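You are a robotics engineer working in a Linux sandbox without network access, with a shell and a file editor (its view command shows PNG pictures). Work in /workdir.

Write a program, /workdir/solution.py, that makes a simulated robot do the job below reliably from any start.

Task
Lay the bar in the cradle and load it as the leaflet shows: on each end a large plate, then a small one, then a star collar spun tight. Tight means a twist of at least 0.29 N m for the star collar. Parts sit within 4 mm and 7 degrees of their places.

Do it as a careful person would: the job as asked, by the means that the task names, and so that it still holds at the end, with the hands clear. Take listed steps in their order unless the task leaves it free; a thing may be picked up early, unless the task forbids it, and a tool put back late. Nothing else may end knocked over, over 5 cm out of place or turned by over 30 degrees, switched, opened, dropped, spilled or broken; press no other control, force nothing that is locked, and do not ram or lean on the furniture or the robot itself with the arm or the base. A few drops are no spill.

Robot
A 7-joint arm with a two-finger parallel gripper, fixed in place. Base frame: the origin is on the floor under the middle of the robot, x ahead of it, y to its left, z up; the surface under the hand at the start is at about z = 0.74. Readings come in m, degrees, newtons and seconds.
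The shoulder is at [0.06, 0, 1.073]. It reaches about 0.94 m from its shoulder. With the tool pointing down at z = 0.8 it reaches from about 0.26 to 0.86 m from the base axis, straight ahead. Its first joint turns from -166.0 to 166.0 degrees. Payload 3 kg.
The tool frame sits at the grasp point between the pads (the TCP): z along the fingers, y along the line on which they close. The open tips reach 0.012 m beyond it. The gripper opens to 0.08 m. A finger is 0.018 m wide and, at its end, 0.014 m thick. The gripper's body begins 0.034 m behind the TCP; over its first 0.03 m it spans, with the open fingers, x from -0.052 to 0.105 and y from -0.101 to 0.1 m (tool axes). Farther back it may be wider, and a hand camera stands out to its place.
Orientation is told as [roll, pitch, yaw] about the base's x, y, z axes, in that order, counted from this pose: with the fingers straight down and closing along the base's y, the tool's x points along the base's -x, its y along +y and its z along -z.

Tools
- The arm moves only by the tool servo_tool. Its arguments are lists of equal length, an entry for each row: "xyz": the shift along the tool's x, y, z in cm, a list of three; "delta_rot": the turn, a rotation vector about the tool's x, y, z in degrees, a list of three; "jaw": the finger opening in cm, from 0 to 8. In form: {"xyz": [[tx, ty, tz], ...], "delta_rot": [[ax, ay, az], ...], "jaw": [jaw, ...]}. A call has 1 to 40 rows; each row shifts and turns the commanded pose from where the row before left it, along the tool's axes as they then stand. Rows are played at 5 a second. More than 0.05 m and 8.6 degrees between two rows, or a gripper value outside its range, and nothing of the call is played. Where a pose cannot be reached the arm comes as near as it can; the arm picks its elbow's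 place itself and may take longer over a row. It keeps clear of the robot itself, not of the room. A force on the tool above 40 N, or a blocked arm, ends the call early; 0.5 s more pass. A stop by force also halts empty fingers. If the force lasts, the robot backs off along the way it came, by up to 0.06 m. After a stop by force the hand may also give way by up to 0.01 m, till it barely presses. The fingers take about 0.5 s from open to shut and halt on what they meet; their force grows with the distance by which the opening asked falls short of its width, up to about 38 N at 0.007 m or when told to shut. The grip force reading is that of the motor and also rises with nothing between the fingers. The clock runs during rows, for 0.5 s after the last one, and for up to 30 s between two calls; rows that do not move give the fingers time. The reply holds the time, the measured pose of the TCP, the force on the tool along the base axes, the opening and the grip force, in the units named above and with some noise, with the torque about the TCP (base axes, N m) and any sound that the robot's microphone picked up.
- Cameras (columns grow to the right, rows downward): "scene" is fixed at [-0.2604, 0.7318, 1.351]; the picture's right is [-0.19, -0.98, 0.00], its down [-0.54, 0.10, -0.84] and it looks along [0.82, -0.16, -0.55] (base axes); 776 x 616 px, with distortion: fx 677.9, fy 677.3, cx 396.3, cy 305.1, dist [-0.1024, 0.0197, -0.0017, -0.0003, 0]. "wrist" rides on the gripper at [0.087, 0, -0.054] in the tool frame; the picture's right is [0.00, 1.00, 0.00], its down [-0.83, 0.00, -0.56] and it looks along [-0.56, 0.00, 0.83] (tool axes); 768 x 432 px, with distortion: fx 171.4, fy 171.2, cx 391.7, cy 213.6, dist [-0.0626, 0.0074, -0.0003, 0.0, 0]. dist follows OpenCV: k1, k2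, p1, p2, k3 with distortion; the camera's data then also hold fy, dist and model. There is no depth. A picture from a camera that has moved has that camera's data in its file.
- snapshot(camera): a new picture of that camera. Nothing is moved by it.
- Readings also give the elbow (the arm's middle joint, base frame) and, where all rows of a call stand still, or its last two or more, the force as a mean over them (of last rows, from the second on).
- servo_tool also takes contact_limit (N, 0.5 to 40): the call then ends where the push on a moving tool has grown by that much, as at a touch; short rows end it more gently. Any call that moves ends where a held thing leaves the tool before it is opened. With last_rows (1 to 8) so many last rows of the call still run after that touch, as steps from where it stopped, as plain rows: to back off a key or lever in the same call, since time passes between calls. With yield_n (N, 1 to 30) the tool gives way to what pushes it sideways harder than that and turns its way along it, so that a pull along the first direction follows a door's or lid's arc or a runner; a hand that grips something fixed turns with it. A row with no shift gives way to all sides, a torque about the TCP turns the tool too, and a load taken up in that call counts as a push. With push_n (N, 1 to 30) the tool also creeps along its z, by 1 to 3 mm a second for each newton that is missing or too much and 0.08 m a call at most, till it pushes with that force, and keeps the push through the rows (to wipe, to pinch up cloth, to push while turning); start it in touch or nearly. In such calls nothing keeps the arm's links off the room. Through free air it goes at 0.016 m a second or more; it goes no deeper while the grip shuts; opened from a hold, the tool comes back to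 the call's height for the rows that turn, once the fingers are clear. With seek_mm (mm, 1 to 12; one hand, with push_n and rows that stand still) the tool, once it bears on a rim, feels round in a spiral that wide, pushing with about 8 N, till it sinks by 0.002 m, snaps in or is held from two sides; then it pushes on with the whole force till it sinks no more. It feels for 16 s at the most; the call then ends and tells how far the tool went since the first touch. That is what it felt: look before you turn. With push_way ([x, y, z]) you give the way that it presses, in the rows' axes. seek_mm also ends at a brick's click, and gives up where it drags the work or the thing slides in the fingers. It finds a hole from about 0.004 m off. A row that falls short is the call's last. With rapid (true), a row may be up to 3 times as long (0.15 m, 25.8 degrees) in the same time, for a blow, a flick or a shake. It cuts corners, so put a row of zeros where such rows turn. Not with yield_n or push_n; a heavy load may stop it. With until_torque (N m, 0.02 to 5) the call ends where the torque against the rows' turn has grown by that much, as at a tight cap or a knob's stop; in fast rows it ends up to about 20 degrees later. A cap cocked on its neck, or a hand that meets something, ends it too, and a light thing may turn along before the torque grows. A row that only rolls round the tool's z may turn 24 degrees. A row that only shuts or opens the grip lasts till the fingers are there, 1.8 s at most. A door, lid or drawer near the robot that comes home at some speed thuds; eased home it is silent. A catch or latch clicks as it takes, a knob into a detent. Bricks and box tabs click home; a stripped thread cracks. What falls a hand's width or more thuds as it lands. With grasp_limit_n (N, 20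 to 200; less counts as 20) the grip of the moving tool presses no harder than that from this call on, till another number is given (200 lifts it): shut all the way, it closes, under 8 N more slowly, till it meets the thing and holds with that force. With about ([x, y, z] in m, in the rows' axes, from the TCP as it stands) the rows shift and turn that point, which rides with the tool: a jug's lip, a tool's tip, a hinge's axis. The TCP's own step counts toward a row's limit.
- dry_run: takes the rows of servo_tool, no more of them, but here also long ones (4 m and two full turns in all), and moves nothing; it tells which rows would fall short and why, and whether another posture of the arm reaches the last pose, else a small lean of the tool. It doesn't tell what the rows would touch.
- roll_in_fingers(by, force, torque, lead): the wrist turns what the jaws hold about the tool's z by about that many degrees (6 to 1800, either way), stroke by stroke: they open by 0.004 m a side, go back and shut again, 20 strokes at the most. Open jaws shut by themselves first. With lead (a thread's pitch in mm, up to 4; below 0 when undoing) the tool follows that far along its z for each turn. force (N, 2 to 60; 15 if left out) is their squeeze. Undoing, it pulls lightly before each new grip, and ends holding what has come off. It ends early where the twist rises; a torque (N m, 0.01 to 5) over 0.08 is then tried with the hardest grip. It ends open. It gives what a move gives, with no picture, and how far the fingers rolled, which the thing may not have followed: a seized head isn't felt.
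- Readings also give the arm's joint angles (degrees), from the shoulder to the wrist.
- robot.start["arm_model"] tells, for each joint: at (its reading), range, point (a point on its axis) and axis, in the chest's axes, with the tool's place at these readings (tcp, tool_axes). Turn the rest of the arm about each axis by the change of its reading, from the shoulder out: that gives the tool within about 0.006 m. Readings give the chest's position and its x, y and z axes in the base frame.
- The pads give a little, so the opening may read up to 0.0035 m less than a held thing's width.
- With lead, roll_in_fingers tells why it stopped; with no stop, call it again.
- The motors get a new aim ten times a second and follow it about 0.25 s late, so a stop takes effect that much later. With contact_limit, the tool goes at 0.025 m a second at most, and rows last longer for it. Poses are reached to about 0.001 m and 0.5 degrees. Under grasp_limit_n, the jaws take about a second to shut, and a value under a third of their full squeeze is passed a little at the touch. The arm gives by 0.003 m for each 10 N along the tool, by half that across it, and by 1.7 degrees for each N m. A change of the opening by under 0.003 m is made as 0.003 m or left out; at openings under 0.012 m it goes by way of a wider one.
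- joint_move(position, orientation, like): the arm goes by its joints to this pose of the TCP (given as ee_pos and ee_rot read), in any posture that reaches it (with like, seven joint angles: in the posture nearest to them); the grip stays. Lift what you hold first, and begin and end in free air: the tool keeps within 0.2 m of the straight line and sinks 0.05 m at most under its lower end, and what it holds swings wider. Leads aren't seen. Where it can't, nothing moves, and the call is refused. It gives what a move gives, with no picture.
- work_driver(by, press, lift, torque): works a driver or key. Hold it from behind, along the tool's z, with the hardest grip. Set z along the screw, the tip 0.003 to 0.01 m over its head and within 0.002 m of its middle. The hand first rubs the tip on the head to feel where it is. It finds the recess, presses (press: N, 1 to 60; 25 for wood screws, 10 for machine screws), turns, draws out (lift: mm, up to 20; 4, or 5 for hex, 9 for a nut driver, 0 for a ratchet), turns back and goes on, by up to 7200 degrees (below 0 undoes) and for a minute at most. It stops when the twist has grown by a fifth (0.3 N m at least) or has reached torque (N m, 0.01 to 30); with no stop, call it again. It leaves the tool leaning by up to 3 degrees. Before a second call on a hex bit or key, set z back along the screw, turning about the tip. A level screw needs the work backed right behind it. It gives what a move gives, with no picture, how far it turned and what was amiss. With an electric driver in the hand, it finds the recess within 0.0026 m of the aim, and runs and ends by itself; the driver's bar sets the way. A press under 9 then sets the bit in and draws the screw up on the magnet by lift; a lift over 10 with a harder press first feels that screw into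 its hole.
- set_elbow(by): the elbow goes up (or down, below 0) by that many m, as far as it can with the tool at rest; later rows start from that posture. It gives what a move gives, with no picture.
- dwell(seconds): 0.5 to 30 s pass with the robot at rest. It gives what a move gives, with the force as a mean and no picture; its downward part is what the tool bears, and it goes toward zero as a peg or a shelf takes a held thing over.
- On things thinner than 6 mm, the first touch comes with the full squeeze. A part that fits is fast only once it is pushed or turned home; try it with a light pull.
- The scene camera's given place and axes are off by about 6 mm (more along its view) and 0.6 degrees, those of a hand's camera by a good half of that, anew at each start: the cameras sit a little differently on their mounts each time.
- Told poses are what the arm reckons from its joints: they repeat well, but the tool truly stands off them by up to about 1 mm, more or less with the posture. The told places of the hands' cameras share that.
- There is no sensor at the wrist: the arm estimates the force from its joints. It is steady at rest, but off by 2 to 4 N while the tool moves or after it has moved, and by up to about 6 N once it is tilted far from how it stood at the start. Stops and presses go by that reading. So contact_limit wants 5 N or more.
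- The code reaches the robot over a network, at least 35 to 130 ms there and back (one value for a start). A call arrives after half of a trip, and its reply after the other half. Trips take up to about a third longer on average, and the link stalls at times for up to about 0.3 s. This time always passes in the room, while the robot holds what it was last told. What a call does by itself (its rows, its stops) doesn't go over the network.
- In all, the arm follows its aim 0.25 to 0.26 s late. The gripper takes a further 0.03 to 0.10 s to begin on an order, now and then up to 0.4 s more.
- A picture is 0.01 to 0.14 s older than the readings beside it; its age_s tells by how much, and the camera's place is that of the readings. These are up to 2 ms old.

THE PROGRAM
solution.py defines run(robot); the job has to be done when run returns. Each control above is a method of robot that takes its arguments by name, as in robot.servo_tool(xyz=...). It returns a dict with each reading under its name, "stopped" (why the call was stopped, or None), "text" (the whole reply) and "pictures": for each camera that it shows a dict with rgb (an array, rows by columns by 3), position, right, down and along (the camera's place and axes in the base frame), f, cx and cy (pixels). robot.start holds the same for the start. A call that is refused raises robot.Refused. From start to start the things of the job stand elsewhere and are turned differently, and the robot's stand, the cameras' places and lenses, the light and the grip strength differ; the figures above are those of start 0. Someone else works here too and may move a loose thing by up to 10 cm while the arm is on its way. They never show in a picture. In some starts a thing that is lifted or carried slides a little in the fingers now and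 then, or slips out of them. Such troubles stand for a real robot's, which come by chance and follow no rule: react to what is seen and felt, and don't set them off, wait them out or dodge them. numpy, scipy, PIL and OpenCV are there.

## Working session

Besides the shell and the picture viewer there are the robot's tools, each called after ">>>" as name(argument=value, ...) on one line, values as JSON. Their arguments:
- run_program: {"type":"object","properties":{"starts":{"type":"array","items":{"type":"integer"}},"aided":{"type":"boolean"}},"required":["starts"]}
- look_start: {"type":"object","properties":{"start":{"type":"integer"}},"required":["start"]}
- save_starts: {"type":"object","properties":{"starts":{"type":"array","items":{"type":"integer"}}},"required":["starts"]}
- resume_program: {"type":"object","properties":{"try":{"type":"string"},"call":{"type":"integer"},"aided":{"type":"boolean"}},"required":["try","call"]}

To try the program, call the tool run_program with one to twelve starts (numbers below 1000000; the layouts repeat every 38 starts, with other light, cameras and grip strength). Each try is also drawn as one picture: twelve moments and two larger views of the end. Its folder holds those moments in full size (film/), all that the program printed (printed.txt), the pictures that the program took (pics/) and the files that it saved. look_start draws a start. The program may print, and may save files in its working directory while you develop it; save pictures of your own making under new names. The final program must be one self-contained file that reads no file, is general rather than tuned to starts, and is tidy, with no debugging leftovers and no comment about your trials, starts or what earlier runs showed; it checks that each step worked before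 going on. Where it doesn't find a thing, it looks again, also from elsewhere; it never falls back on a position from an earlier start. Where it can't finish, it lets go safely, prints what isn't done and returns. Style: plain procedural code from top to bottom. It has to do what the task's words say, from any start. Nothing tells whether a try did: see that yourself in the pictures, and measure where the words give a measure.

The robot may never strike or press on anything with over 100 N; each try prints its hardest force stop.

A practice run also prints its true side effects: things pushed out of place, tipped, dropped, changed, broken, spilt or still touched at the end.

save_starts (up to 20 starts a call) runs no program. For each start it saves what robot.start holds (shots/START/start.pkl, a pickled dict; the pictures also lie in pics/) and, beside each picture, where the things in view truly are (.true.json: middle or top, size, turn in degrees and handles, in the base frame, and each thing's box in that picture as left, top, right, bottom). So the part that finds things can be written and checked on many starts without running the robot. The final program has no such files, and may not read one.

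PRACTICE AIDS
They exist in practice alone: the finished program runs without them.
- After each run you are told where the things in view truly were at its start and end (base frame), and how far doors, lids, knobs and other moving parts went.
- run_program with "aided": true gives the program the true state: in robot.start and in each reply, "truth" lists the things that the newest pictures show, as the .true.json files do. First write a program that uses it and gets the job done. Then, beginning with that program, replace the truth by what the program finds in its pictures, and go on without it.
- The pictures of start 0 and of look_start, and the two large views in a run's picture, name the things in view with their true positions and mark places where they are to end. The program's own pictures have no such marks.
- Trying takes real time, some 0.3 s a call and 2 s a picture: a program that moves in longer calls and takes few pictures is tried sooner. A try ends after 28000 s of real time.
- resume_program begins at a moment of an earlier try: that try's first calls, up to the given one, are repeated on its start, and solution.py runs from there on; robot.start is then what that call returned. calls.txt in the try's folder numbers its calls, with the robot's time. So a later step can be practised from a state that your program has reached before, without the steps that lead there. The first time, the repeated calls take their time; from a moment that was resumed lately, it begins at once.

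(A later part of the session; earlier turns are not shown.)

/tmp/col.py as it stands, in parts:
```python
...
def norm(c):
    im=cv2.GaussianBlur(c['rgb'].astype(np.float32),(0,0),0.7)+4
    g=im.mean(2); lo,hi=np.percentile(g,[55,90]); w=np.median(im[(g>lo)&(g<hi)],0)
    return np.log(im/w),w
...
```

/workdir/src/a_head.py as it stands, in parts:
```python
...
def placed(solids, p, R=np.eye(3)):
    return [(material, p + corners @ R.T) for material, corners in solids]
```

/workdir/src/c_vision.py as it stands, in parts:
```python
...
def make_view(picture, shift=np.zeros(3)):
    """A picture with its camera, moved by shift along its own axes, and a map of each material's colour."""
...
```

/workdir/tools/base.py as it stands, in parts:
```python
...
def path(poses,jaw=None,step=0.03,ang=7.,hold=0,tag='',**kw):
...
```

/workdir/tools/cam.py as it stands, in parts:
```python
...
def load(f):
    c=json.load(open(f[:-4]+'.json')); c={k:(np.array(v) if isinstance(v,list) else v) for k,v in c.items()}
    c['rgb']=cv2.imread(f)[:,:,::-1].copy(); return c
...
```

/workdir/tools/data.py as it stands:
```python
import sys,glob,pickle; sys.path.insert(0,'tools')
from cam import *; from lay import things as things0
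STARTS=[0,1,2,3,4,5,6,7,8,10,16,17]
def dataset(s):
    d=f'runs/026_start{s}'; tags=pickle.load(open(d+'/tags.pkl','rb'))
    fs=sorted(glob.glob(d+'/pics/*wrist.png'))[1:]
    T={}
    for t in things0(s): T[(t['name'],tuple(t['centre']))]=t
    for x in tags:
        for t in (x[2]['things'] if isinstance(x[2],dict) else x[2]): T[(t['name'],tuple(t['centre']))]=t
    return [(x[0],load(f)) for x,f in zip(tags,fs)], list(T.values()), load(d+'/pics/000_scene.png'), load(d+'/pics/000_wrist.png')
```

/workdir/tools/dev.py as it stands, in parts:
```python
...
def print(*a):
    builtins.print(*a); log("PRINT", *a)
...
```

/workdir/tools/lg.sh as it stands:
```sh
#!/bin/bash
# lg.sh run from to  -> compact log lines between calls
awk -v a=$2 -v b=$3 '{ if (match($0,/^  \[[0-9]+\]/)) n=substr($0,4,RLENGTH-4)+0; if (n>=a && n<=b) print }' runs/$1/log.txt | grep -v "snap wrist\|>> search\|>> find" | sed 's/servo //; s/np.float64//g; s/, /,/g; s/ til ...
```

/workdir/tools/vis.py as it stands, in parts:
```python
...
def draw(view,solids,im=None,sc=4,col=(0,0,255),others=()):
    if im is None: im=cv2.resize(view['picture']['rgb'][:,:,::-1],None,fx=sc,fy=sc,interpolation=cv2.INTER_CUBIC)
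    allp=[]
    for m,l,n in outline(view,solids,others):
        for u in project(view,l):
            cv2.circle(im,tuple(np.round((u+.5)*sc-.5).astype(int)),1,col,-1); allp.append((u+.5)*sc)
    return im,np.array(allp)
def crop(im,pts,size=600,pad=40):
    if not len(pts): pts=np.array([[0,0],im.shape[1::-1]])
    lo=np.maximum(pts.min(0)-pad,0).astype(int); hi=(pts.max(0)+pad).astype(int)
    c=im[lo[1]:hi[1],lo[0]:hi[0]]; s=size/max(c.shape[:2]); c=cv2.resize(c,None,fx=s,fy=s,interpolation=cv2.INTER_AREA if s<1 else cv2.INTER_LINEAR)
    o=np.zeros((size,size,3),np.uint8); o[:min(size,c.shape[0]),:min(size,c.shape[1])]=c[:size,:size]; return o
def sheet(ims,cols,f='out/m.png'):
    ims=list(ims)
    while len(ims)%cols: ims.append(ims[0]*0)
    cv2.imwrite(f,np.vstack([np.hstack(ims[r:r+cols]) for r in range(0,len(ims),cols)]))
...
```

>>> run_program(starts=[3,23,2])

```text
start 3: the program ran to its end; ended at 179 s after 102 calls; force stops 6, the hardest at 40 N; side effects: none; picture: runs/033_start3/film.png
truly, at the start (base frame, m): dumbbell cradle middle [0.549, 0.44, 0.788], turned 26.0 degrees; dumbbell bar middle [0.5, 0.244, 0.762], turned -133.0 degrees; large weight plate middle [0.426, 0.607, 0.794], turned 74.0 degrees; small weight plate middle [0.377, 0.625, 0.784], turned -106.0 degrees; large weight plate middle [0.78, 0.154, 0.794], turned -173.0 degrees; small weight plate middle [0.784, 0.102, 0.784], turned 7.0 degrees; star collar middle [0.326, 0.638, 0.772], turned 157.0 degrees; star collar middle [0.791, 0.05, 0.772], turned -90.0 degrees
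truly, at the end (base frame, m): dumbbell cradle middle [0.552, 0.456, 0.788], turned -33.0 degrees; dumbbell bar middle [0.5, 0.244, 0.762], turned -133.0 degrees; large weight plate middle [0.426, 0.607, 0.794], turned 74.0 degrees; small weight plate middle [0.377, 0.625, 0.784], turned -106.0 degrees; large weight plate middle [0.78, 0.154, 0.794], turned -173.0 degrees; small weight plate middle [0.784, 0.102, 0.784], turned 7.0 degrees; star collar middle [0.326, 0.638, 0.772], turned 157.0 degrees; star collar middle [0.791, 0.05, 0.772], turned -90.0 degrees; plate stand middle [0.376, 0.624, 0.751], turned -16.0 degrees; leaflet middle [0.756, 0.544, 0.873], turned -45.0 degrees
calls 102 real 118

start 23: the program ran to its end; ended at 170 s after 102 calls; force stops 9, the hardest at 40 N; side effects: none; picture: runs/033_start23/film.png
truly, at the start (base frame, m): dumbbell cradle middle [0.582, 0.223, 0.788], turned -136.0 degrees; dumbbell bar middle [0.407, 0.229, 0.762], turned -140.0 degrees; large weight plate middle [0.371, 0.5, 0.794], turned 40.0 degrees; small weight plate middle [0.339, 0.542, 0.784], turned -140.0 degrees; large weight plate middle [0.745, 0.105, 0.794], turned -154.0 degrees; small weight plate middle [0.765, 0.057, 0.784], turned 25.0 degrees; star collar middle [0.305, 0.581, 0.772], turned 123.0 degrees; star collar middle [0.788, 0.011, 0.772], turned -71.0 degrees; leaflet middle [0.623, 0.513, 0.873], turned -45.0 degrees; plate stand middle [0.338, 0.541, 0.751], turned -50.0 degrees
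truly, at the end (base frame, m): dumbbell cradle middle [0.584, 0.233, 0.788], turned -53.0 degrees; dumbbell bar middle [0.407, 0.229, 0.762], turned -140.0 degrees; large weight plate middle [0.371, 0.5, 0.794], turned 40.0 degrees; small weight plate middle [0.339, 0.542, 0.784], turned -140.0 degrees; large weight plate middle [0.745, 0.105, 0.794], turned -154.0 degrees; small weight plate middle [0.765, 0.057, 0.784], turned 25.0 degrees; star collar middle [0.305, 0.581, 0.772], turned 123.0 degrees; star collar middle [0.788, 0.011, 0.772], turned -71.0 degrees; leaflet middle [0.623, 0.513, 0.873], turned -45.0 degrees; plate stand middle [0.338, 0.541, 0.751], turned -50.0 degrees
calls 102 real 111

start 2: the program ran to its end; ended at 207 s after 114 calls; force stops 5, the hardest at 40 N; side effects: none; picture: runs/033_start2/film.png
truly, at the start (base frame, m): dumbbell cradle middle [0.385, 0.592, 0.788], turned -145.0 degrees; dumbbell bar middle [0.209, 0.55, 0.762], turned -132.0 degrees; large weight plate middle [0.05, 0.743, 0.794], turned 8.0 degrees; small weight plate middle [0.046, 0.795, 0.784], turned -172.0 degrees; large weight plate middle [0.56, 0.458, 0.794], turned -143.0 degrees; small weight plate middle [0.589, 0.414, 0.784], turned 36.0 degrees; star collar middle [0.038, 0.846, 0.772], turned 91.0 degrees; star collar middle [0.621, 0.373, 0.772], turned -60.0 degrees; plate stand middle [0.59, 0.415, 0.751], turned -54.0 degrees
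truly, at the end (base frame, m): dumbbell cradle middle [0.389, 0.606, 0.788], turned 170.0 degrees; dumbbell bar middle [0.209, 0.55, 0.762], turned -132.0 degrees; large weight plate middle [0.05, 0.743, 0.794], turned 8.0 degrees; small weight plate middle [0.046, 0.795, 0.784], turned -172.0 degrees; large weight plate middle [0.56, 0.458, 0.794], turned -143.0 degrees; small weight plate middle [0.589, 0.414, 0.784], turned 36.0 degrees; star collar middle [0.038, 0.846, 0.772], turned 91.0 degrees; star collar middle [0.621, 0.373, 0.772], turned -60.0 degrees; leaflet middle [0.5, 0.782, 0.873], turned -47.0 degrees; plate stand middle [0.045, 0.795, 0.751], turned -82.0 degrees
Traceback (most recent call last):
  File "solution.py", line 944, in run
    try: (globals().get("experiment") or _run)(Spy(robot))
         ~~~~~~~~~~~~~~~~~~~~~~~~~~~~~~~~~~~~~^^^^^^^^^^^^
  File "solution.py", line 881, in experiment
    locate(arm, scene, "cradle")
    ~~~~~~^^^^^^^^^^^^^^^^^^^^^^
  File "solution.py", line 504, in locate
    raise Trouble(f"the {base} was not found")
<run_path>.Trouble: the cradle was not found

calls 114 real 141
```

```bash
cd /workdir && grep -h RESULT runs/033_*/log.txt | sort -s -k2,4; tools/lg.sh 033_start2 100 114 200 | tail -22
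```

```text
RESULT diag 0.072 0.812 True False hand 53 turned 47 moved 1 [0.3, -0.8, 0.1] rise 3.4
RESULT diag 0.072 0.812 True False hand -26 turned -19 moved 0 [-0.5, -0.1, -0.2] rise 3.1
RESULT diag 0.072 0.812 True False hand -14 turned -7 moved 2 [-0.5, -0.5, 0.7] rise 1.3
RESULT diag 0.072 0.812 True False hand -36 turned -29 moved 5 [-0.9, 0.6, 0.7] rise 3.7
RESULT diag 0.072 0.812 True True hand 55 turned 49 moved 3 [2.2, -2.0, 3.3] rise 4.6
RESULT diag 0.072 0.812 True False hand -28 turned -21 moved 2 [0.1, 0.8, -0.2] rise 3.1
RESULT diag 0.08 0.812 True True hand 55 turned 48 moved 4 [1.1, 0.9, 9.3] rise 3.3
RESULT diag 0.08 0.812 True False hand -35 turned -27 moved 3 [0.6, 0.7, -2.3] rise 2.8
RESULT diag 0.08 0.812 True False hand 32 turned 26 moved 0 [-0.7, 0.1, -0.3] rise 2.2
RESULT diag 0.08 0.812 True True hand 55 turned 48 moved 2 [-1.8, 1.0, 9.7] rise 3.8
RESULT diag 0.08 0.812 True True hand 55 turned 47 moved 3 [1.9, 2.8, 8.9] rise 4.3
RESULT diag 0.08 0.812 True False hand -53 turned -46 moved 2 [-0.9, -1.0, -1.0] rise 3.2
RESULT diag 0.08 0.824 True True hand -55 turned -47 moved 2 [-0.7, -2.0, 8.6] rise 3.3
RESULT diag 0.08 0.824 True True hand 55 turned 48 moved 3 [0.8, -1.1, 9.4] rise 3.7
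RESULT diag 0.08 0.824 True False hand -19 turned -11 moved 2 [-1.2, -0.1, 0.0] rise 1.4
RESULT diag 0.08 0.824 True False hand 45 turned 39 moved 1 [0.0, -0.6, 0.8] rise 3.2
RESULT diag 0.08 0.824 True True hand -55 turned -47 moved 2 [-2.4, -0.6, 8.6] rise 3.9
RESULT diag 0.08 0.824 True False hand 53 turned 46 moved 1 [0.3, 0.7, -0.7] rise 4.4
RESULT notch 0.072 0.828 True False hand -46 turned -39 moved 2 [0.6, 0.3, -1.1] rise 4.7
RESULT notch 0.072 0.828 True False hand -48 turned -42 moved 3 [0.2, -1.0, 0.9] rise 7.6
RESULT notch 0.072 0.828 True False hand 43 turned 37 moved 2 [1.1, 0.7, -1.6] rise 4.0
RESULT notch 0.072 0.828 True False hand 11 turned 5 moved 1 [-0.4, -0.4, 0.4] rise 1.7
RESULT notch 0.072 0.828 True False hand -46 turned -39 moved 2 [0.0, 1.4, -1.1] rise 4.3
RESULT notch 0.072 0.828 True False hand -52 turned -45 moved 4 [-0.7, 0.5, -1.2] rise 4.0
RESULT notch 0.08 0.834 True True hand -54 turned -47 moved 5 [-2.3, -4.5, 18.0] rise 9.2
RESULT notch 0.08 0.834 True False hand -7 turned -1 moved 0 [-1.8, 0.1, 0.2] rise 0.5
RESULT notch 0.08 0.834 True False hand -29 turned -22 moved 10 [-1.0, -0.5, 1.5] rise 3.1
RESULT notch 0.08 0.834 True True hand -55 turned -48 moved 5 [-4.5, -0.4, 14.0] rise 8.0
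RESULT notch 0.08 0.834 True True hand 55 turned 49 moved 9 [0.0, -1.8, 15.7] rise 6.7
  [107] n4 j8.0 t196 p [0.3869,0.6074,0.8955] [-0.2,0.0,94.3] F [1.7,0.6,-0.6] w 0.08 0.1 q [44,38,21,93,-16,52,-23]  
MEASURE#19 False 0.04 moved 0.0 cradle at [0.3864 0.6081 0.74  ] yaw 4.0
<< search [((0.36),[0.388,0.61,0.74],-16)]
<< find []
>> look_round call 108
  [109] n15 j8.0 t201 p [0.4173,0.4548,1.0003] [0.0,-0.2,11.7] F [1.2,0.6,-0.2] w 0.08 0.1 q [42,10,10,117,-2,53,42]  
  [111] n11 j8.0 t204 p [0.3304,0.5028,1.0001] [0.0,0.1,61.7] F [0.4,0.0,0.0] w 0.08 0.1 q [44,9,18,119,-3,53,2]  
  [113] n11 j8.0 t207 p [0.2408,0.5489,1.0006] [-0.2,-0.1,111.9] F [1.1,-0.2,-1.3] w 0.08 0.1 q [46,10,27,118,-6,53,-36]  
<< search [((0.43),[0.38,0.602,0.74],-6),((0.23),[0.446,0.734,0.74],-46),((0.18),[0.62,0.692,0.74],-46),((0.13),[0.5,0.476,0.74],24),((0.04),[0.158,0.626,0.74],-36),((0.01),[0.248,0.44,0.74],64)]
<< find []
PRINT Traceback (most recent call last):
  File "solution.py",line 944,in run
    try: (globals().get("experiment") or _run)(Spy(robot))
         ~~~~~~~~~~~~~~~~~~~~~~~~~~~~~~~~~~~~~^^^^^^^^^^^^
  File "solution.py",line 881,in experiment
    locate(arm,scene,"cradle")
    ~~~~~~^^^^^^^^^^^^^^^^^^^^^^
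  File "solution.py",line 504,in locate
    raise Trouble(f"the {base} was not found")
<run_path>.Trouble: the cradle was not found

PRINT calls 114 real 141
```

```bash
cd /workdir && python - <<'E'
import pickle,glob,numpy as np,sys
for f in sorted(glob.glob('src/*.py')): exec(open(f).read())
for s in (0,1,2,4,5,10,16,17,18,23,37):
    F=pickle.load(open(f'runs/032_start{s}/fits.pkl','rb'))
    o=[]
    for i,f in enumerate(F):
        R=pickle.loads(f['after'])['cradle'].R; e=np.abs(R@R.T-np.eye(3)).max()
        if e>1e-3: o.append((i,f['calls'][0],round(e,3)))
    print(s,len(F),o[:3])
E
for s in 37 5 17; do echo == $s; n=$(grep -B3 "PRINT TROUBLE" runs/032_start$s/log.txt | grep -o "^  \[[0-9]*" | tail -1 | tr -d ' ['); tools/lg.sh 032_start$s $((n-6)) $n 180; done
```

```text
0 67 [(58, 473, np.float64(0.003)), (59, 473, np.float64(0.003)), (60, 535, np.float64(0.009))]
1 38 []
2 62 [(53, 164, np.float64(0.003)), (54, 171, np.float64(0.008)), (55, 171, np.float64(0.008))]
4 34 []
5 68 [(58, 171, np.float64(0.002)), (59, 171, np.float64(0.002)), (60, 233, np.float64(0.007))]
10 59 [(46, 263, np.float64(0.002)), (47, 263, np.float64(0.002)), (48, 309, np.float64(0.006))]
16 40 []
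17 70 [(58, 224, np.float64(0.002)), (59, 224, np.float64(0.002)), (60, 286, np.float64(0.005))]
18 28 []
23 52 [(45, 140, np.float64(0.001)), (46, 147, np.float64(0.004)), (47, 147, np.float64(0.004))]
37 68 [(56, 345, np.float64(0.003)), (57, 345, np.float64(0.003)), (58, 374, np.float64(0.008))]
== 37
  [489] n11 j6.6 t822 p [0.2483,0.4934,1.0006] [0.1,-0.2,108.4] F [-0.9,-0.2,0.6] w 0.0658 0.1 q [95,2,-26,128,1,51,-40]  
<< search [((0.46),[0.396,0.548,0.74],151),((0.13),[0.546,0.656,0.74],141),((0.06),[0.426,0.734,0.74],141),((0.03),[0.372,0.26,0.74],121),((0.01),[0.498,0.398,0.74],91)]
<< find [((0.37),[0.398,0.552,0.74],151)]
MEASURE#67 True 0.38 moved 1.2 left collar err ax 5.3 lat -6.0 z -9.5 yaw 3.6
<< distance_out 0.11228995448008817
>> stroke_collar left collar 14 call 490
  [491] n18 j6.6 t832 p [0.2855,0.6097,0.8884] [0.1,-15.0,-27.7] F [0.6,-0.4,0.1] w 0.0658 0.1 q [107,39,-39,102,11,50,94]  
  [492] n4 j6.6 t836 p [0.2885,0.608,0.8186] [0.1,-14.9,-27.4] F [-2.1,0.1,-1.9] w 0.0658 0.1 q [103,45,-34,102,14,43,94]  
  [493] n2 j6.6 t837 p [0.2886,0.6091,0.8184] [0.1,-14.9,-27.4] F [-1.1,0.6,-1.2] w 0.0658 0.0 q [103,46,-34,101,14,43,94]  
  [494] n4 j6.6 t838 p [0.2876,0.6071,0.8177] [27.2,-13.7,-34.4] F [0.0,1.5,-0.2] w 0.0658 0.1 q [113,46,-39,119,20,5,99]  
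  [495] n2 j0.0 t840 p [0.2877,0.6071,0.8178] [27.2,-13.8,-34.4] F [0.0,1.5,-0.1] w 0.0 22.5 q [113,46,-39,119,20,6,99]  
PRINT TROUBLE the fingers did not close on the left collar
== 5
  [357] n11 j6.6 t603 p [0.4381,0.4148,0.9992] [-0.2,0.0,47.6] F [3.0,-2.7,0.0] w 0.0659 0.0 q [70,7,-23,121,3,52,-2]  
  [359] n11 j6.6 t606 p [0.3637,0.4819,1.0002] [0.1,0.0,97.4] F [2.6,-0.5,-0.7] w 0.0659 0.1 q [76,9,-18,119,4,53,-42]  
<< search [((0.34),[0.508,0.511,0.74],144),((0.15),[0.718,0.685,0.74],-156),((0.07),[0.442,0.613,0.74],134),((0.04),[0.616,0.367,0.74],94)]
<< find [((0.4),[0.511,0.513,0.74],145)]
MEASURE#67 True 0.32 moved 0.3 right collar err ax -21.7 lat 2.0 z -4.9 yaw -2.6
<< distance_out 0.07398041636206257
>> stroke_collar right collar 3 call 360
  [361] n9 j6.6 t615 p [0.5853,0.4579,0.8925] [0.1,-15.1,143.6] F [0.3,-1.3,-0.1] w 0.0659 0.0 q [46,40,-10,86,24,61,-119]  
  [362] n4 j6.6 t618 p [0.5848,0.4567,0.8628] [0.4,-15.3,143.6] F [0.8,-4.5,3.9] w 0.0693 2.2 q [46,43,-11,86,26,59,-120] STOP row 2: the force on the tool changed by as much as wa
PRINT TROUBLE the fingers met something on their way to the right collar
== 17
  [434] n2 j7.8 t718 p [0.5365,0.4966,0.8253] [-9.6,-21.0,138.8] F [-0.1,-0.5,0.4] w 0.0785 0.1 q [50,41,-8,98,43,41,-126]  
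  [435] n2 j7.8 t719 p [0.5392,0.4854,0.8778] [-8.7,-21.0,137.6] F [-0.5,-0.1,-1.2] w 0.0785 0.0 q [50,35,-9,100,39,45,-122]  
<< wring_collar 23.417039815407936
>> start_collar left collar call 435
>> take left collar 0.07 0.05 0.8245 call 435
  [436] n27 j7.0 t725 p [0.2937,0.8509,0.8957] [0.1,55.0,-80.2] F [-1.7,0.6,0.4] w 0.0705 0.1 q [43,80,53,62,-38,10,-206]  
MEASURE#68 True 0.93 moved 0.6 left stand err ax 0.3 lat -0.9 z 0.0 yaw 0.5; left collar err ax 0.5 lat -1.4 z 0.0 yaw -89.5
MEASURE#69 True 0.97 moved 0.4 left collar err ax 0.5 lat -1.0 z -0.0 yaw -89.6
  [438] n4 j7.0 t729 p [0.2939,0.8523,0.8152] [-0.5,55.1,-81.0] F [-0.6,0.7,-0.4] w 0.0705 0.0 q [45,93,60,51,-46,11,-210]  
  [439] n2 j7.0 t730 p [0.2938,0.8515,0.8156] [-0.5,55.1,-81.0] F [-0.6,0.6,-0.8] w 0.0705 0.0 q [45,93,60,52,-46,11,-210]  
  [440] n6 j7.0 t732 p [0.2924,0.8511,0.7921] [0.1,54.8,-80.8] F [-0.4,1.0,0.6] w 0.0705 0.1 q [46,98,64,47,-52,12,-209]  out of reach,approached as far as the arm can: row 4 (row 
PRINT TROUBLE the fingers met something on their way to the left collar
```

```bash
cd /workdir && python - <<'E'
import pickle
s=pickle.load(open('shots/0/start.pkl','rb')); m=s['arm_model']; print(m if not isinstance(m,dict) else {k:v for k,v in m.items()})
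E
tools/lg.sh 032_start1 108 118 200; grep "out of reach" runs/032_*/log.txt | cut -c1-420
```

```text
{'at': [58.49, -2.42, 0.03, 124.56, 0.0, 57.91, 58.52], 'range': [[-164.0, 164.0], [-99.0, 99.0], [-164.0, 164.0], [6.0, 174.0], [-164.0, 164.0], [-33.0, 179.0], [-209.0, 119.0]], 'point': [[0.06, 0.0, 0.0], [0.06, 0.0, 0.0], [0.053, -0.0114, 0.3157], [0.0961, 0.0589, 0.3192], [0.2888, 0.3736, 0.1848], [0.2888, 0.3736, 0.1848], [0.3347, 0.4486, 0.0778]], 'axis': [[0.0, 0.0, 1.0], [-0.8526, 0.5226, 0.0], [-0.0221, -0.0361, 0.9991], [-0.8528, 0.5222, 0.0], [0.4422, 0.7222, -0.5319], [-0.8528, 0.5222, 0.0], [-0.0004, -0.0007, -1.0]], 'slides': [False, False, False, False, False, False, False], 'tcp': [0.3347, 0.4485, -0.0222], 'tool_axes': [[-1.0, 0.0001, 0.0004], [0.0001, 1.0, -0.0007], [-0.0004, -0.0007, -1.0]]}
  [108] n5 j0.0 t179 p [0.3878,0.5855,0.9152] [0.2,-0.3,55.7] F [0.7,-0.4,-1.1] w 0.0 23.0 q [55,31,7,99,-4,50,8]  
>> distance_out left small plate call 108
MEASURE#32 True 0.56 moved 0.2 cradle err ax -1.0 lat -0.1 z 0.0 yaw -0.2; bar err ax 0.4 lat -0.3 z -0.5 yaw -0.2
MEASURE#33 True 0.60 moved 1.6 left small plate err ax 2.8 lat -1.1 z 0.5 yaw 0.8
<< distance_out 0.08163922280878538
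>> start_collar right collar call 109
>> take right collar 0.07 0.05 0.8245 call 109
  [110] n21 j7.0 t185 p [0.6923,0.2068,0.8924] [0.1,-15.2,124.3] F [0.4,-1.2,-0.8] w 0.0702 0.1 q [2,36,15,95,7,55,-114]  
MEASURE#34 True 0.70 moved 1.3 right stand err ax -1.0 lat 2.2 z 0.0 yaw -0.2; right collar err ax -1.4 lat 1.1 z 0.0 yaw 89.8
MEASURE#35 True 1.00 moved 0.1 right collar err ax -1.5 lat 1.0 z -0.0 yaw 89.7
  [112] n4 j7.0 t189 p [0.6914,0.207,0.8172] [-0.3,-14.9,123.9] F [0.9,-1.0,-1.0] w 0.0702 0.1 q [3,43,14,96,6,47,-114]  
  [113] n2 j7.0 t190 p [0.6903,0.2063,0.8189] [-0.7,-15.3,123.9] F [0.8,-0.8,-1.7] w 0.0702 0.1 q [2,42,15,96,7,47,-115]  
  [114] n6 j7.0 t192 p [0.691,0.2071,0.7771] [-0.6,-14.9,123.6] F [0.8,-0.7,-0.8] w 0.0702 0.0 q [3,47,14,95,6,44,-115]  
  [115] n2 j0.0 t193 p [0.691,0.207,0.7772] [-0.6,-14.9,123.6] F [1.0,-0.7,-0.7] w 0.0506 33.8 q [3,47,14,95,6,44,-115]  
  [116] n5 j0.0 t195 p [0.6909,0.2066,0.8295] [-0.6,-14.9,123.6] F [0.4,-0.1,-2.4] w 0.0506 34.1 q [4,41,14,96,7,48,-114]  
>> start_on_bar right collar 0.128 0.11 call 116
  [117] n15 j0.0 t199 p [0.5818,0.4536,0.8289] [-15.6,-14.5,149.2] F [1.9,-1.1,-3.6] w 0.0506 34.5 q [16,43,24,101,6,30,-119]  
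MEASURE#36 True 0.94 moved 0.8 right collar err ax -0.6 lat 0.5 z 0.6 yaw 0.4
MEASURE#37 False 0.34 moved 0.0 cradle err ax -1.0 lat -0.1 z 0.0 yaw -0.2; bar err ax 0.4 lat -0.3 z -0.5 yaw -0.2
PRINT TROUBLE the cradle is not where it was
PRINT calls 118 real 258
runs/032_start17/log.txt:  [440] servo n6 j7.0 t732 p [0.2924, 0.8511, 0.7921] [0.1, 54.8, -80.8] F [-0.4, 1.0, 0.6] w 0.0705 0.1 q [46, 98, 64, 47, -52, 12, -209]  out of reach, approached as far as the arm can: row 4 (row 4: joint 2, 7 at its end (1 is at the shoulder); short by 0.009 m and 0.0 degrees)
```

```bash
cd /workdir && ls runs/032_start1/pics | head -8; ls runs/032_start1/pics | tail -3; cat tools/cam.py; cat > tools/fits.py <<'E'
import sys,glob,pickle,os; sys.path.insert(0,'tools')
exec(open('tools/vis.py').read())
for f in ('d_motion','e_scene','f_job'): exec(open(f'src/{f}.py').read())
if os.path.exists('src/g_run.py'): exec(open('src/g_run.py').read())
_C={}
def picfile(run,call):
    if run not in _C:
        snaps=[int(l.split()[0]) for l in open(f'runs/{run}/calls.txt') if 'snapshot' in l]
        fs=sorted(f for f in glob.glob(f'runs/{run}/pics/*.png') if not os.path.basename(f).startswith('000'))
        _C[run]=dict(zip(snaps,fs))
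    return _C[run][call]
def fits(run): return pickle.load(open(f'runs/{run}/fits.pkl','rb'))
def ortho(sc):
    for t in sc.values(): t.R=Rotation.from_matrix(t.R).as_matrix()
    return sc
def views_of(run,f):
    V=[]
    for c,fg in zip(f['calls'],f['fingers']):
        v=make_view(load(picfile(run,c)),f['shift']); v['fingers']=fg; V.append(v)
    return V
def show_fit(run,f,scene=None,size=600):
    sc=scene or ortho(pickle.loads(f['after'])); v=views_of(run,f)[0]
    own=[s for n in f['names'] for s in placed(sc[n].shape,sc[n].p,sc[n].R)]; oth=[s for n in sc if n not in f['names'] for s in placed(sc[n].shape,sc[n].p,sc[n].R)]
    im,p=draw(v,own,others=oth,sc=5); return crop(im,p,size)
def tru(f,name,p):
    key={"large plate":"large","small plate":"small"}.get(name.split(" ",1)[-1],name.split(" ")[-1])
    T=f['truth']; T=(T['things'] if isinstance(T,dict) else T) or []; T=[t for t in T if key in t['name']]
    return min(T,key=lambda t:np.linalg.norm((t['centre']-p)[:2])) if T else None
E
python - <<'E'
exec(open('tools/fits.py').read())
r='032_start1'; F=fits(r)
sheet([show_fit(r,F[i],size=700) for i in (37,33,32)]+[show_fit('032_start3',fits('032_start3')[7],size=700)],2)
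E
```

```text
000_scene.json
000_scene.png
000_wrist.json
000_wrist.png
002_wrist.json
002_wrist.png
005_wrist.json
005_wrist.png
136_wrist.png
144_wrist.json
144_wrist.png
import numpy as np, cv2, json
np.set_printoptions(precision=4, suppress=True, linewidth=200)
def load(f):
    c=json.load(open(f[:-4]+'.json')); c={k:(np.array(v) if isinstance(v,list) else v) for k,v in c.items()}
    c['rgb']=cv2.imread(f)[:,:,::-1].copy(); return c
def axes(c): return np.array([c['right'],c['down'],c['along']])
def proj(c,P):
    q=(np.asarray(P,float)-c['position'])@axes(c).T
    x=q[...,0]/q[...,2]; y=q[...,1]/q[...,2]; k1,k2,p1,p2,k3=c['dist']
    r2=x*x+y*y; g=1+r2*(k1+r2*(k2+r2*k3))
    return np.stack([c['f']*(x*g+2*p1*x*y+p2*(r2+2*x*x))+c['cx'],c['fy']*(y*g+p1*(r2+2*y*y)+2*p2*x*y)+c['cy']],-1)
def ortho(c,o,u,v,w,h,s=0.0002):
    X,Y=np.meshgrid(np.arange(-w,w,s),np.arange(h,-h,-s))
    uv=proj(c,o+X[...,None]*u+Y[...,None]*v).astype(np.float32)
    im=cv2.remap(c['rgb'][:,:,::-1],uv[...,0],uv[...,1],cv2.INTER_CUBIC)
    for k in range(-int(w*100),int(w*100)+1):
        x=int(round((k/100+w)/s)); cv2.line(im,(x,0),(x,12),(0,0,255),1); cv2.putText(im,str(k),(x-5,26),0,0.4,(0,0,255),1)
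        for j in range(-int(h*100),int(h*100)+1): cv2.circle(im,(x,int(round((h-j/100)/s))),1,(0,0,255) if k and j else (255,0,0),-1)
    return im
def hdir(deg): return np.array([np.cos(np.radians(deg)),np.sin(np.radians(deg)),0.])
UP=np.array([0,0,1.])
```

View /workdir/out/m.png

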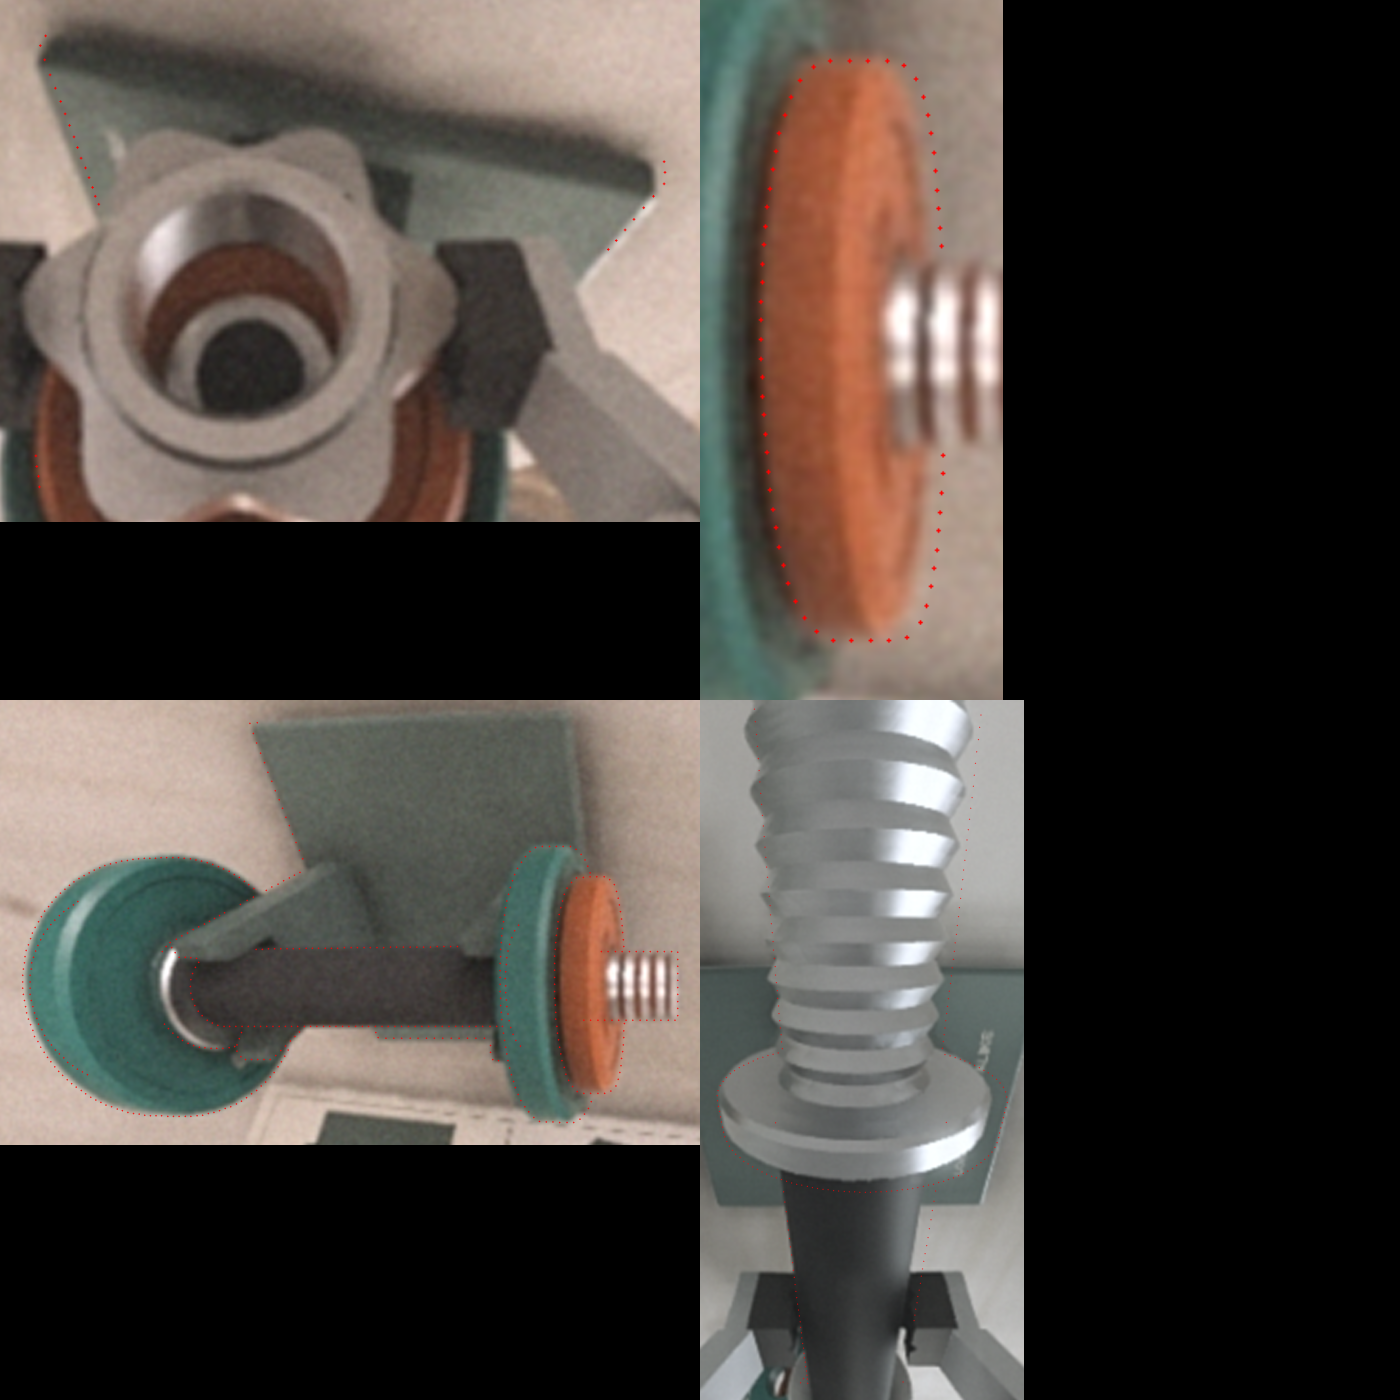

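```bash
cd /workdir && for s in 0 37 17 10 5; do echo == $s; awk '/>> wring_collar/{printf "%s %s %.0f:",$3,$4,$5; k=0; on=1} on&&/ j0.0 /{match($0,/ w [0-9.]+/); w=substr($0,RSTART+3,RLENGTH-3); match($0,/F \[[^]]*\]/); split(substr($0,RSTART+3,RLENGTH-4),f,", "); match($0,/p \[[^]]*\]/); split(substr($0,RSTART+3,RLENGTH-4),p,", "); if(!k++) {printf " w%s z%.1f |",w,(p[3]-0.8245)*1000} else printf " %.0f/%.1f",f[3],(p[3]-0.8245)*1000} /<< wring_collar/{printf " w%s => %.0f\n",w,$3; on=0} /<< distance_out 0.(09|1)/{if(seen) printf "   d %.4f\n",$3} />> spin_collar/{seen=1}' runs/032_start$s/log.txt; done
```

```text
== 0
   d 0.1054
   d 0.1006
   d 0.0960
   d 0.0941
right collar -20: w0.0624 z5.2 | 5/5.2 8/5.1 11/5.1 15/5.0 18/4.6 20/4.5 18/0.2 20/-0.5 18/-2.6 19/-3.2 18/-5.4 -0/-5.3 w0.0594 => 21
   d 0.0938
right collar -20: w0.0634 z4.9 | 2/4.9 6/4.8 10/4.7 13/4.2 14/3.6 16/2.6 19/2.4 0/2.5 w0.0627 => 22
   d 0.0911
right collar -20: w0.0634 z6.6 | 4/6.6 7/6.6 11/6.6 14/6.5 18/6.2 20/5.1 13/-0.1 15/-0.7 17/-1.2 20/-1.9 22/-2.0 -3/-1.7 w0.062 => 21
   d 0.1062
   d 0.1005
   d 0.0971
   d 0.0936
left collar 4: w0.064 z8.8 | 7/8.8 12/8.7 15/8.6 20/8.2 21/6.5 22/4.8 1/4.8 w0.0634 => 21
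left collar 4: w0.064 z7.7 | 9/7.7 13/7.5 18/7.3 20/7.3 24/6.8 28/5.5 3/5.6 w0.064 => 24
== 37
   d 0.1053
   d 0.0992
   d 0.0962
   d 0.0944
right collar 0: w0.0632 z7.8 | 3/7.7 7/7.6 10/7.4 11/6.7 14/6.4 16/5.8 20/5.4 11/-1.0 13/-1.1 17/-1.2 13/-5.9 0/-6.0 w0.0601 => 20
   d 0.0944
right collar 0: w0.0634 z8.0 | 3/7.8 7/7.8 10/7.7 13/7.6 16/7.4 19/6.6 22/6.5 0/6.6 w0.0632 => 24
   d 0.0947
right collar 0: w0.0645 z7.7 | 3/7.7 6/7.7 10/7.6 13/7.4 13/6.2 10/2.1 12/1.9 14/0.6 17/0.3 9/-5.0 -1/-5.1 w0.0634 => 18
   d 0.1100
   d 0.1123
== 17
   d 0.1067
   d 0.1020
   d 0.0973
   d 0.0936
right collar -8: w0.0644 z6.6 | 4/6.6 7/6.5 11/6.3 14/6.2 18/5.9 20/5.1 20/4.1 15/-0.9 18/-2.0 19/-2.5 22/-3.2 1/-3.1 w0.0632 => 20
   d 0.0920
right collar -8: w0.0644 z5.1 | 3/5.0 7/5.0 11/4.9 14/4.7 18/4.5 20/4.1 22/2.7 2/2.7 w0.064 => 22
right collar -8: w0.0628 z2.6 | 2/2.5 6/2.5 11/2.4 12/2.1 16/1.6 19/1.2 22/0.7 1/0.8 w0.0625 => 23
== 10
   d 0.1053
   d 0.1008
   d 0.0970
   d 0.0946
right collar -22: w0.0641 z5.5 | 5/5.5 9/5.4 12/5.4 16/5.3 19/5.2 22/4.9 2/4.8 w0.0637 => 22
   d 0.0940
right collar -22: w0.0637 z5.4 | 6/5.4 10/5.1 13/5.1 17/5.0 20/5.0 24/5.1 0/5.2 w0.0634 => 23
   d 0.0974
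right collar -22: w0.0583 z7.1 | 7/7.1 11/7.0 14/6.9 18/6.9 21/6.8 24/6.4 8/8.5 w0.0569 => 23
== 5
   d 0.1050
   d 0.0986
   d 0.0952
right collar -12: w0.0634 z5.5 | 4/5.4 6/4.2 -0/-2.2 4/-2.2 7/-2.4 9/-3.3 4/-7.3 1/-8.1 w0.0582 => 5
```

```bash
cd /workdir && python - <<'E'
exec(open('tools/fits.py').read())
F=fits('032_start0'); T=F[-3]['truth']; print(type(T), T.keys() if isinstance(T,dict) else '')
for t in (T['things'] if isinstance(T,dict) else T):
    if 'collar' in t['name'] or 'bar' in t['name'] or 'small' in t['name']: print(t)
E
grep -h -o "heard[^|]*" runs/032_*/log.txt | sort | uniq -c; tools/lg.sh 032_start10 385 412 170
```

```text
<class 'list'> 
{'name': 'dumbbell bar', 'centre': [0.504, 0.545, 0.825], 'size': [0.044, 0.044, 0.216], 'yaw': 62.0, 'tilt': 90, 'foot_top_z': [0.795, 0.854]}
{'name': 'small weight plate', 'centre': [0.434, 0.582, 0.825], 'size': [0.073, 0.073, 0.012], 'yaw': 62.0, 'tilt': 90, 'foot_top_z': [0.776, 0.874]}
{'name': 'small weight plate', 'centre': [0.574, 0.507, 0.826], 'size': [0.073, 0.073, 0.012], 'yaw': 62.0, 'tilt': 90, 'foot_top_z': [0.777, 0.875]}
{'name': 'star collar', 'centre': [0.421, 0.589, 0.825], 'size': [0.048, 0.051, 0.018], 'yaw': -118.0, 'tilt': 90, 'foot_top_z': [0.794, 0.856]}
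{'name': 'star collar', 'centre': [0.588, 0.5, 0.825], 'size': [0.048, 0.051, 0.018], 'yaw': 62.0, 'tilt': 90, 'foot_top_z': [0.791, 0.858]}
  [385] n4 j7.8 t672 p [0.454,0.6149,0.8308] [-23.8,-21.7,160.1] F [0.7,-0.6,0.7] w 0.0781 0.1 q [51,45,5,94,46,32,-140]  
  [386] n2 j0.0 t678 p [0.4536,0.6134,0.8316] [-23.6,-21.3,160.3] F [-2.7,-5.0,3.4] w 0.0583 43.3 q [51,44,5,94,46,32,-140]  
  [387] n2 j0.0 t679 p [0.4536,0.6135,0.8316] [-23.6,-21.4,160.4] F [-5.1,-8.2,7.0] w 0.0583 42.6 q [51,44,5,94,46,32,-140]  
  [388] n2 j0.0 t680 p [0.4537,0.6136,0.8315] [-23.7,-21.4,160.5] F [-6.0,-9.5,10.8] w 0.0583 43.1 q [51,44,5,94,46,32,-140]  
  [389] n2 j0.0 t681 p [0.4538,0.6136,0.8314] [-23.9,-21.3,160.8] F [-6.6,-10.0,13.8] w 0.0583 43.4 q [51,44,5,94,46,32,-140]  
  [390] n2 j0.0 t682 p [0.4539,0.6138,0.8314] [-24.0,-21.3,161.0] F [-7.5,-11.4,17.7] w 0.0583 43.3 q [51,45,5,94,46,32,-140]  
  [391] n2 j0.0 t683 p [0.454,0.6138,0.8313] [-24.1,-21.3,161.1] F [-8.6,-12.7,21.2] w 0.0583 42.8 q [50,45,5,94,46,32,-141]  
  [392] n2 j0.0 t684 p [0.4542,0.6137,0.8309] [-24.3,-21.2,161.2] F [-9.3,-13.8,24.2] w 0.0583 43.2 q [50,45,5,94,46,32,-141]  
  [393] n2 j0.0 t685 p [0.4543,0.612,0.833] [-24.5,-21.1,161.7] F [-3.8,-9.1,7.7] w 0.0569 42.8 q [50,44,6,94,46,32,-141]  
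  [394] n2 j7.8 t687 p [0.4544,0.6113,0.8347] [-24.7,-21.0,161.7] F [0.1,0.3,1.5] w 0.0778 0.0 q [50,44,6,95,46,32,-142]  
  [395] n2 j7.8 t688 p [0.4568,0.5929,0.8788] [-23.7,-21.9,160.0] F [-0.5,-0.8,2.0] w 0.0778 0.1 q [49,37,5,99,45,34,-138]  
<< wring_collar 23.219854688768976
>> start_collar left collar call 395
>> take left collar 0.07 0.05 0.8245 call 395
  [396] n18 j7.0 t692 p [0.1073,0.8035,0.8946] [-0.1,-14.9,133.7] F [-2.2,1.3,0.6] w 0.0698 0.2 q [90,55,-8,63,22,54,-60]  
MEASURE#54 True 0.67 moved 0.9 left stand err ax -0.5 lat -0.0 z 0.0 yaw -0.6; left collar err ax -0.8 lat -0.1 z -0.0 yaw 89.4
MEASURE#55 True 0.86 moved 0.1 left collar err ax -0.8 lat -0.0 z 0.0 yaw 89.4
  [398] n4 j7.0 t696 p [0.1058,0.8043,0.8173] [-0.1,-15.0,133.2] F [-1.8,-1.4,0.4] w 0.0698 0.1 q [89,62,-6,61,22,48,-60]  
  [399] n2 j7.0 t697 p [0.1048,0.8041,0.8178] [0.5,-14.9,133.5] F [1.0,0.2,1.0] w 0.0698 0.0 q [89,63,-6,60,22,49,-61]  
  [400] n6 j7.0 t700 p [0.106,0.8043,0.7779] [0.1,-15.2,133.3] F [-0.6,0.9,1.3] w 0.0698 0.1 q [88,67,-5,58,22,46,-61]  
  [401] n2 j0.0 t701 p [0.1059,0.8043,0.7777] [0.1,-15.2,133.3] F [-0.7,2.0,1.3] w 0.0504 43.2 q [88,67,-5,58,22,46,-61]  
  [402] n5 j0.0 t702 p [0.1058,0.8047,0.8308] [0.1,-15.1,133.3] F [-0.4,0.1,-2.4] w 0.0504 42.8 q [88,61,-5,62,21,49,-60]  
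>> start_on_bar left collar 0.128 0.11 call 402
  [403] n28 j0.0 t709 p [0.2382,0.7015,0.8307] [-15.6,-14.3,-15.5] F [-0.9,2.3,-2.0] w 0.0504 42.7 q [99,69,-40,54,24,82,87]  
MEASURE#56 True 0.74 moved 0.9 left collar err ax 0.3 lat -0.1 z 0.6 yaw 1.7
MEASURE#57 True 0.72 moved 2.5 cradle err ax 2.4 lat 2.6 z 0.0 yaw 0.4; bar err ax 1.1 lat 3.2 z 2.1 yaw 0.4
  [405] n2 j0.0 t710 p [0.2303,0.7006,0.8326] [-15.4,-15.0,-15.1] F [-0.5,1.3,-2.8] w 0.0504 43.1 q [101,68,-40,56,24,82,87]  
  [406] n2 j0.0 t711 p [0.2307,0.7003,0.8324] [-15.6,-14.3,-15.0] F [-0.2,0.6,-2.1] w 0.0504 42.9 q [100,68,-40,56,24,82,87]  
  [407] n8 j0.0 t713 p [0.2489,0.694,0.833] [-15.4,-15.0,-14.6] F [-0.8,2.4,-1.6] w 0.0504 43.3 q [100,67,-41,58,23,80,85]  
  [408] n4 j0.0 t715 p [0.252,0.6926,0.8326] [-15.4,-14.7,-14.3] F [-7.5,5.0,-3.5] w 0.0504 43.5 q [100,67,-40,59,23,80,84]  
  [409] n6 j0.0 t716 p [0.2532,0.6895,0.8316] [15.5,-14.7,-22.3] F [-2.1,4.3,-3.9] w 0.0504 43.4 q [116,55,-45,96,32,32,83]  
  [410] n2 j6.6 t718 p [0.2534,0.6895,0.8321] [15.5,-14.8,-22.2] F [-0.7,-1.8,0.1] w 0.0662 0.1 q [116,55,-45,96,32,32,83]  
  [411] n4 j6.6 t719 p [0.2548,0.6886,0.9157] [15.7,-14.7,-22.7] F [-1.1,-0.3,0.8] w 0.0662 0.2 q [120,48,-50,98,28,38,84]  
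>> spin_collar left collar call 411
  [412] n7 j6.6 t721 p [0.3267,0.6658,0.9128] [0.0,-0.4,-18.1] F [-1.5,-0.8,-0.2] w 0.0662 0.1 q [99,48,-42,83,33,62,69]  
>> distance_out left collar call 412
```

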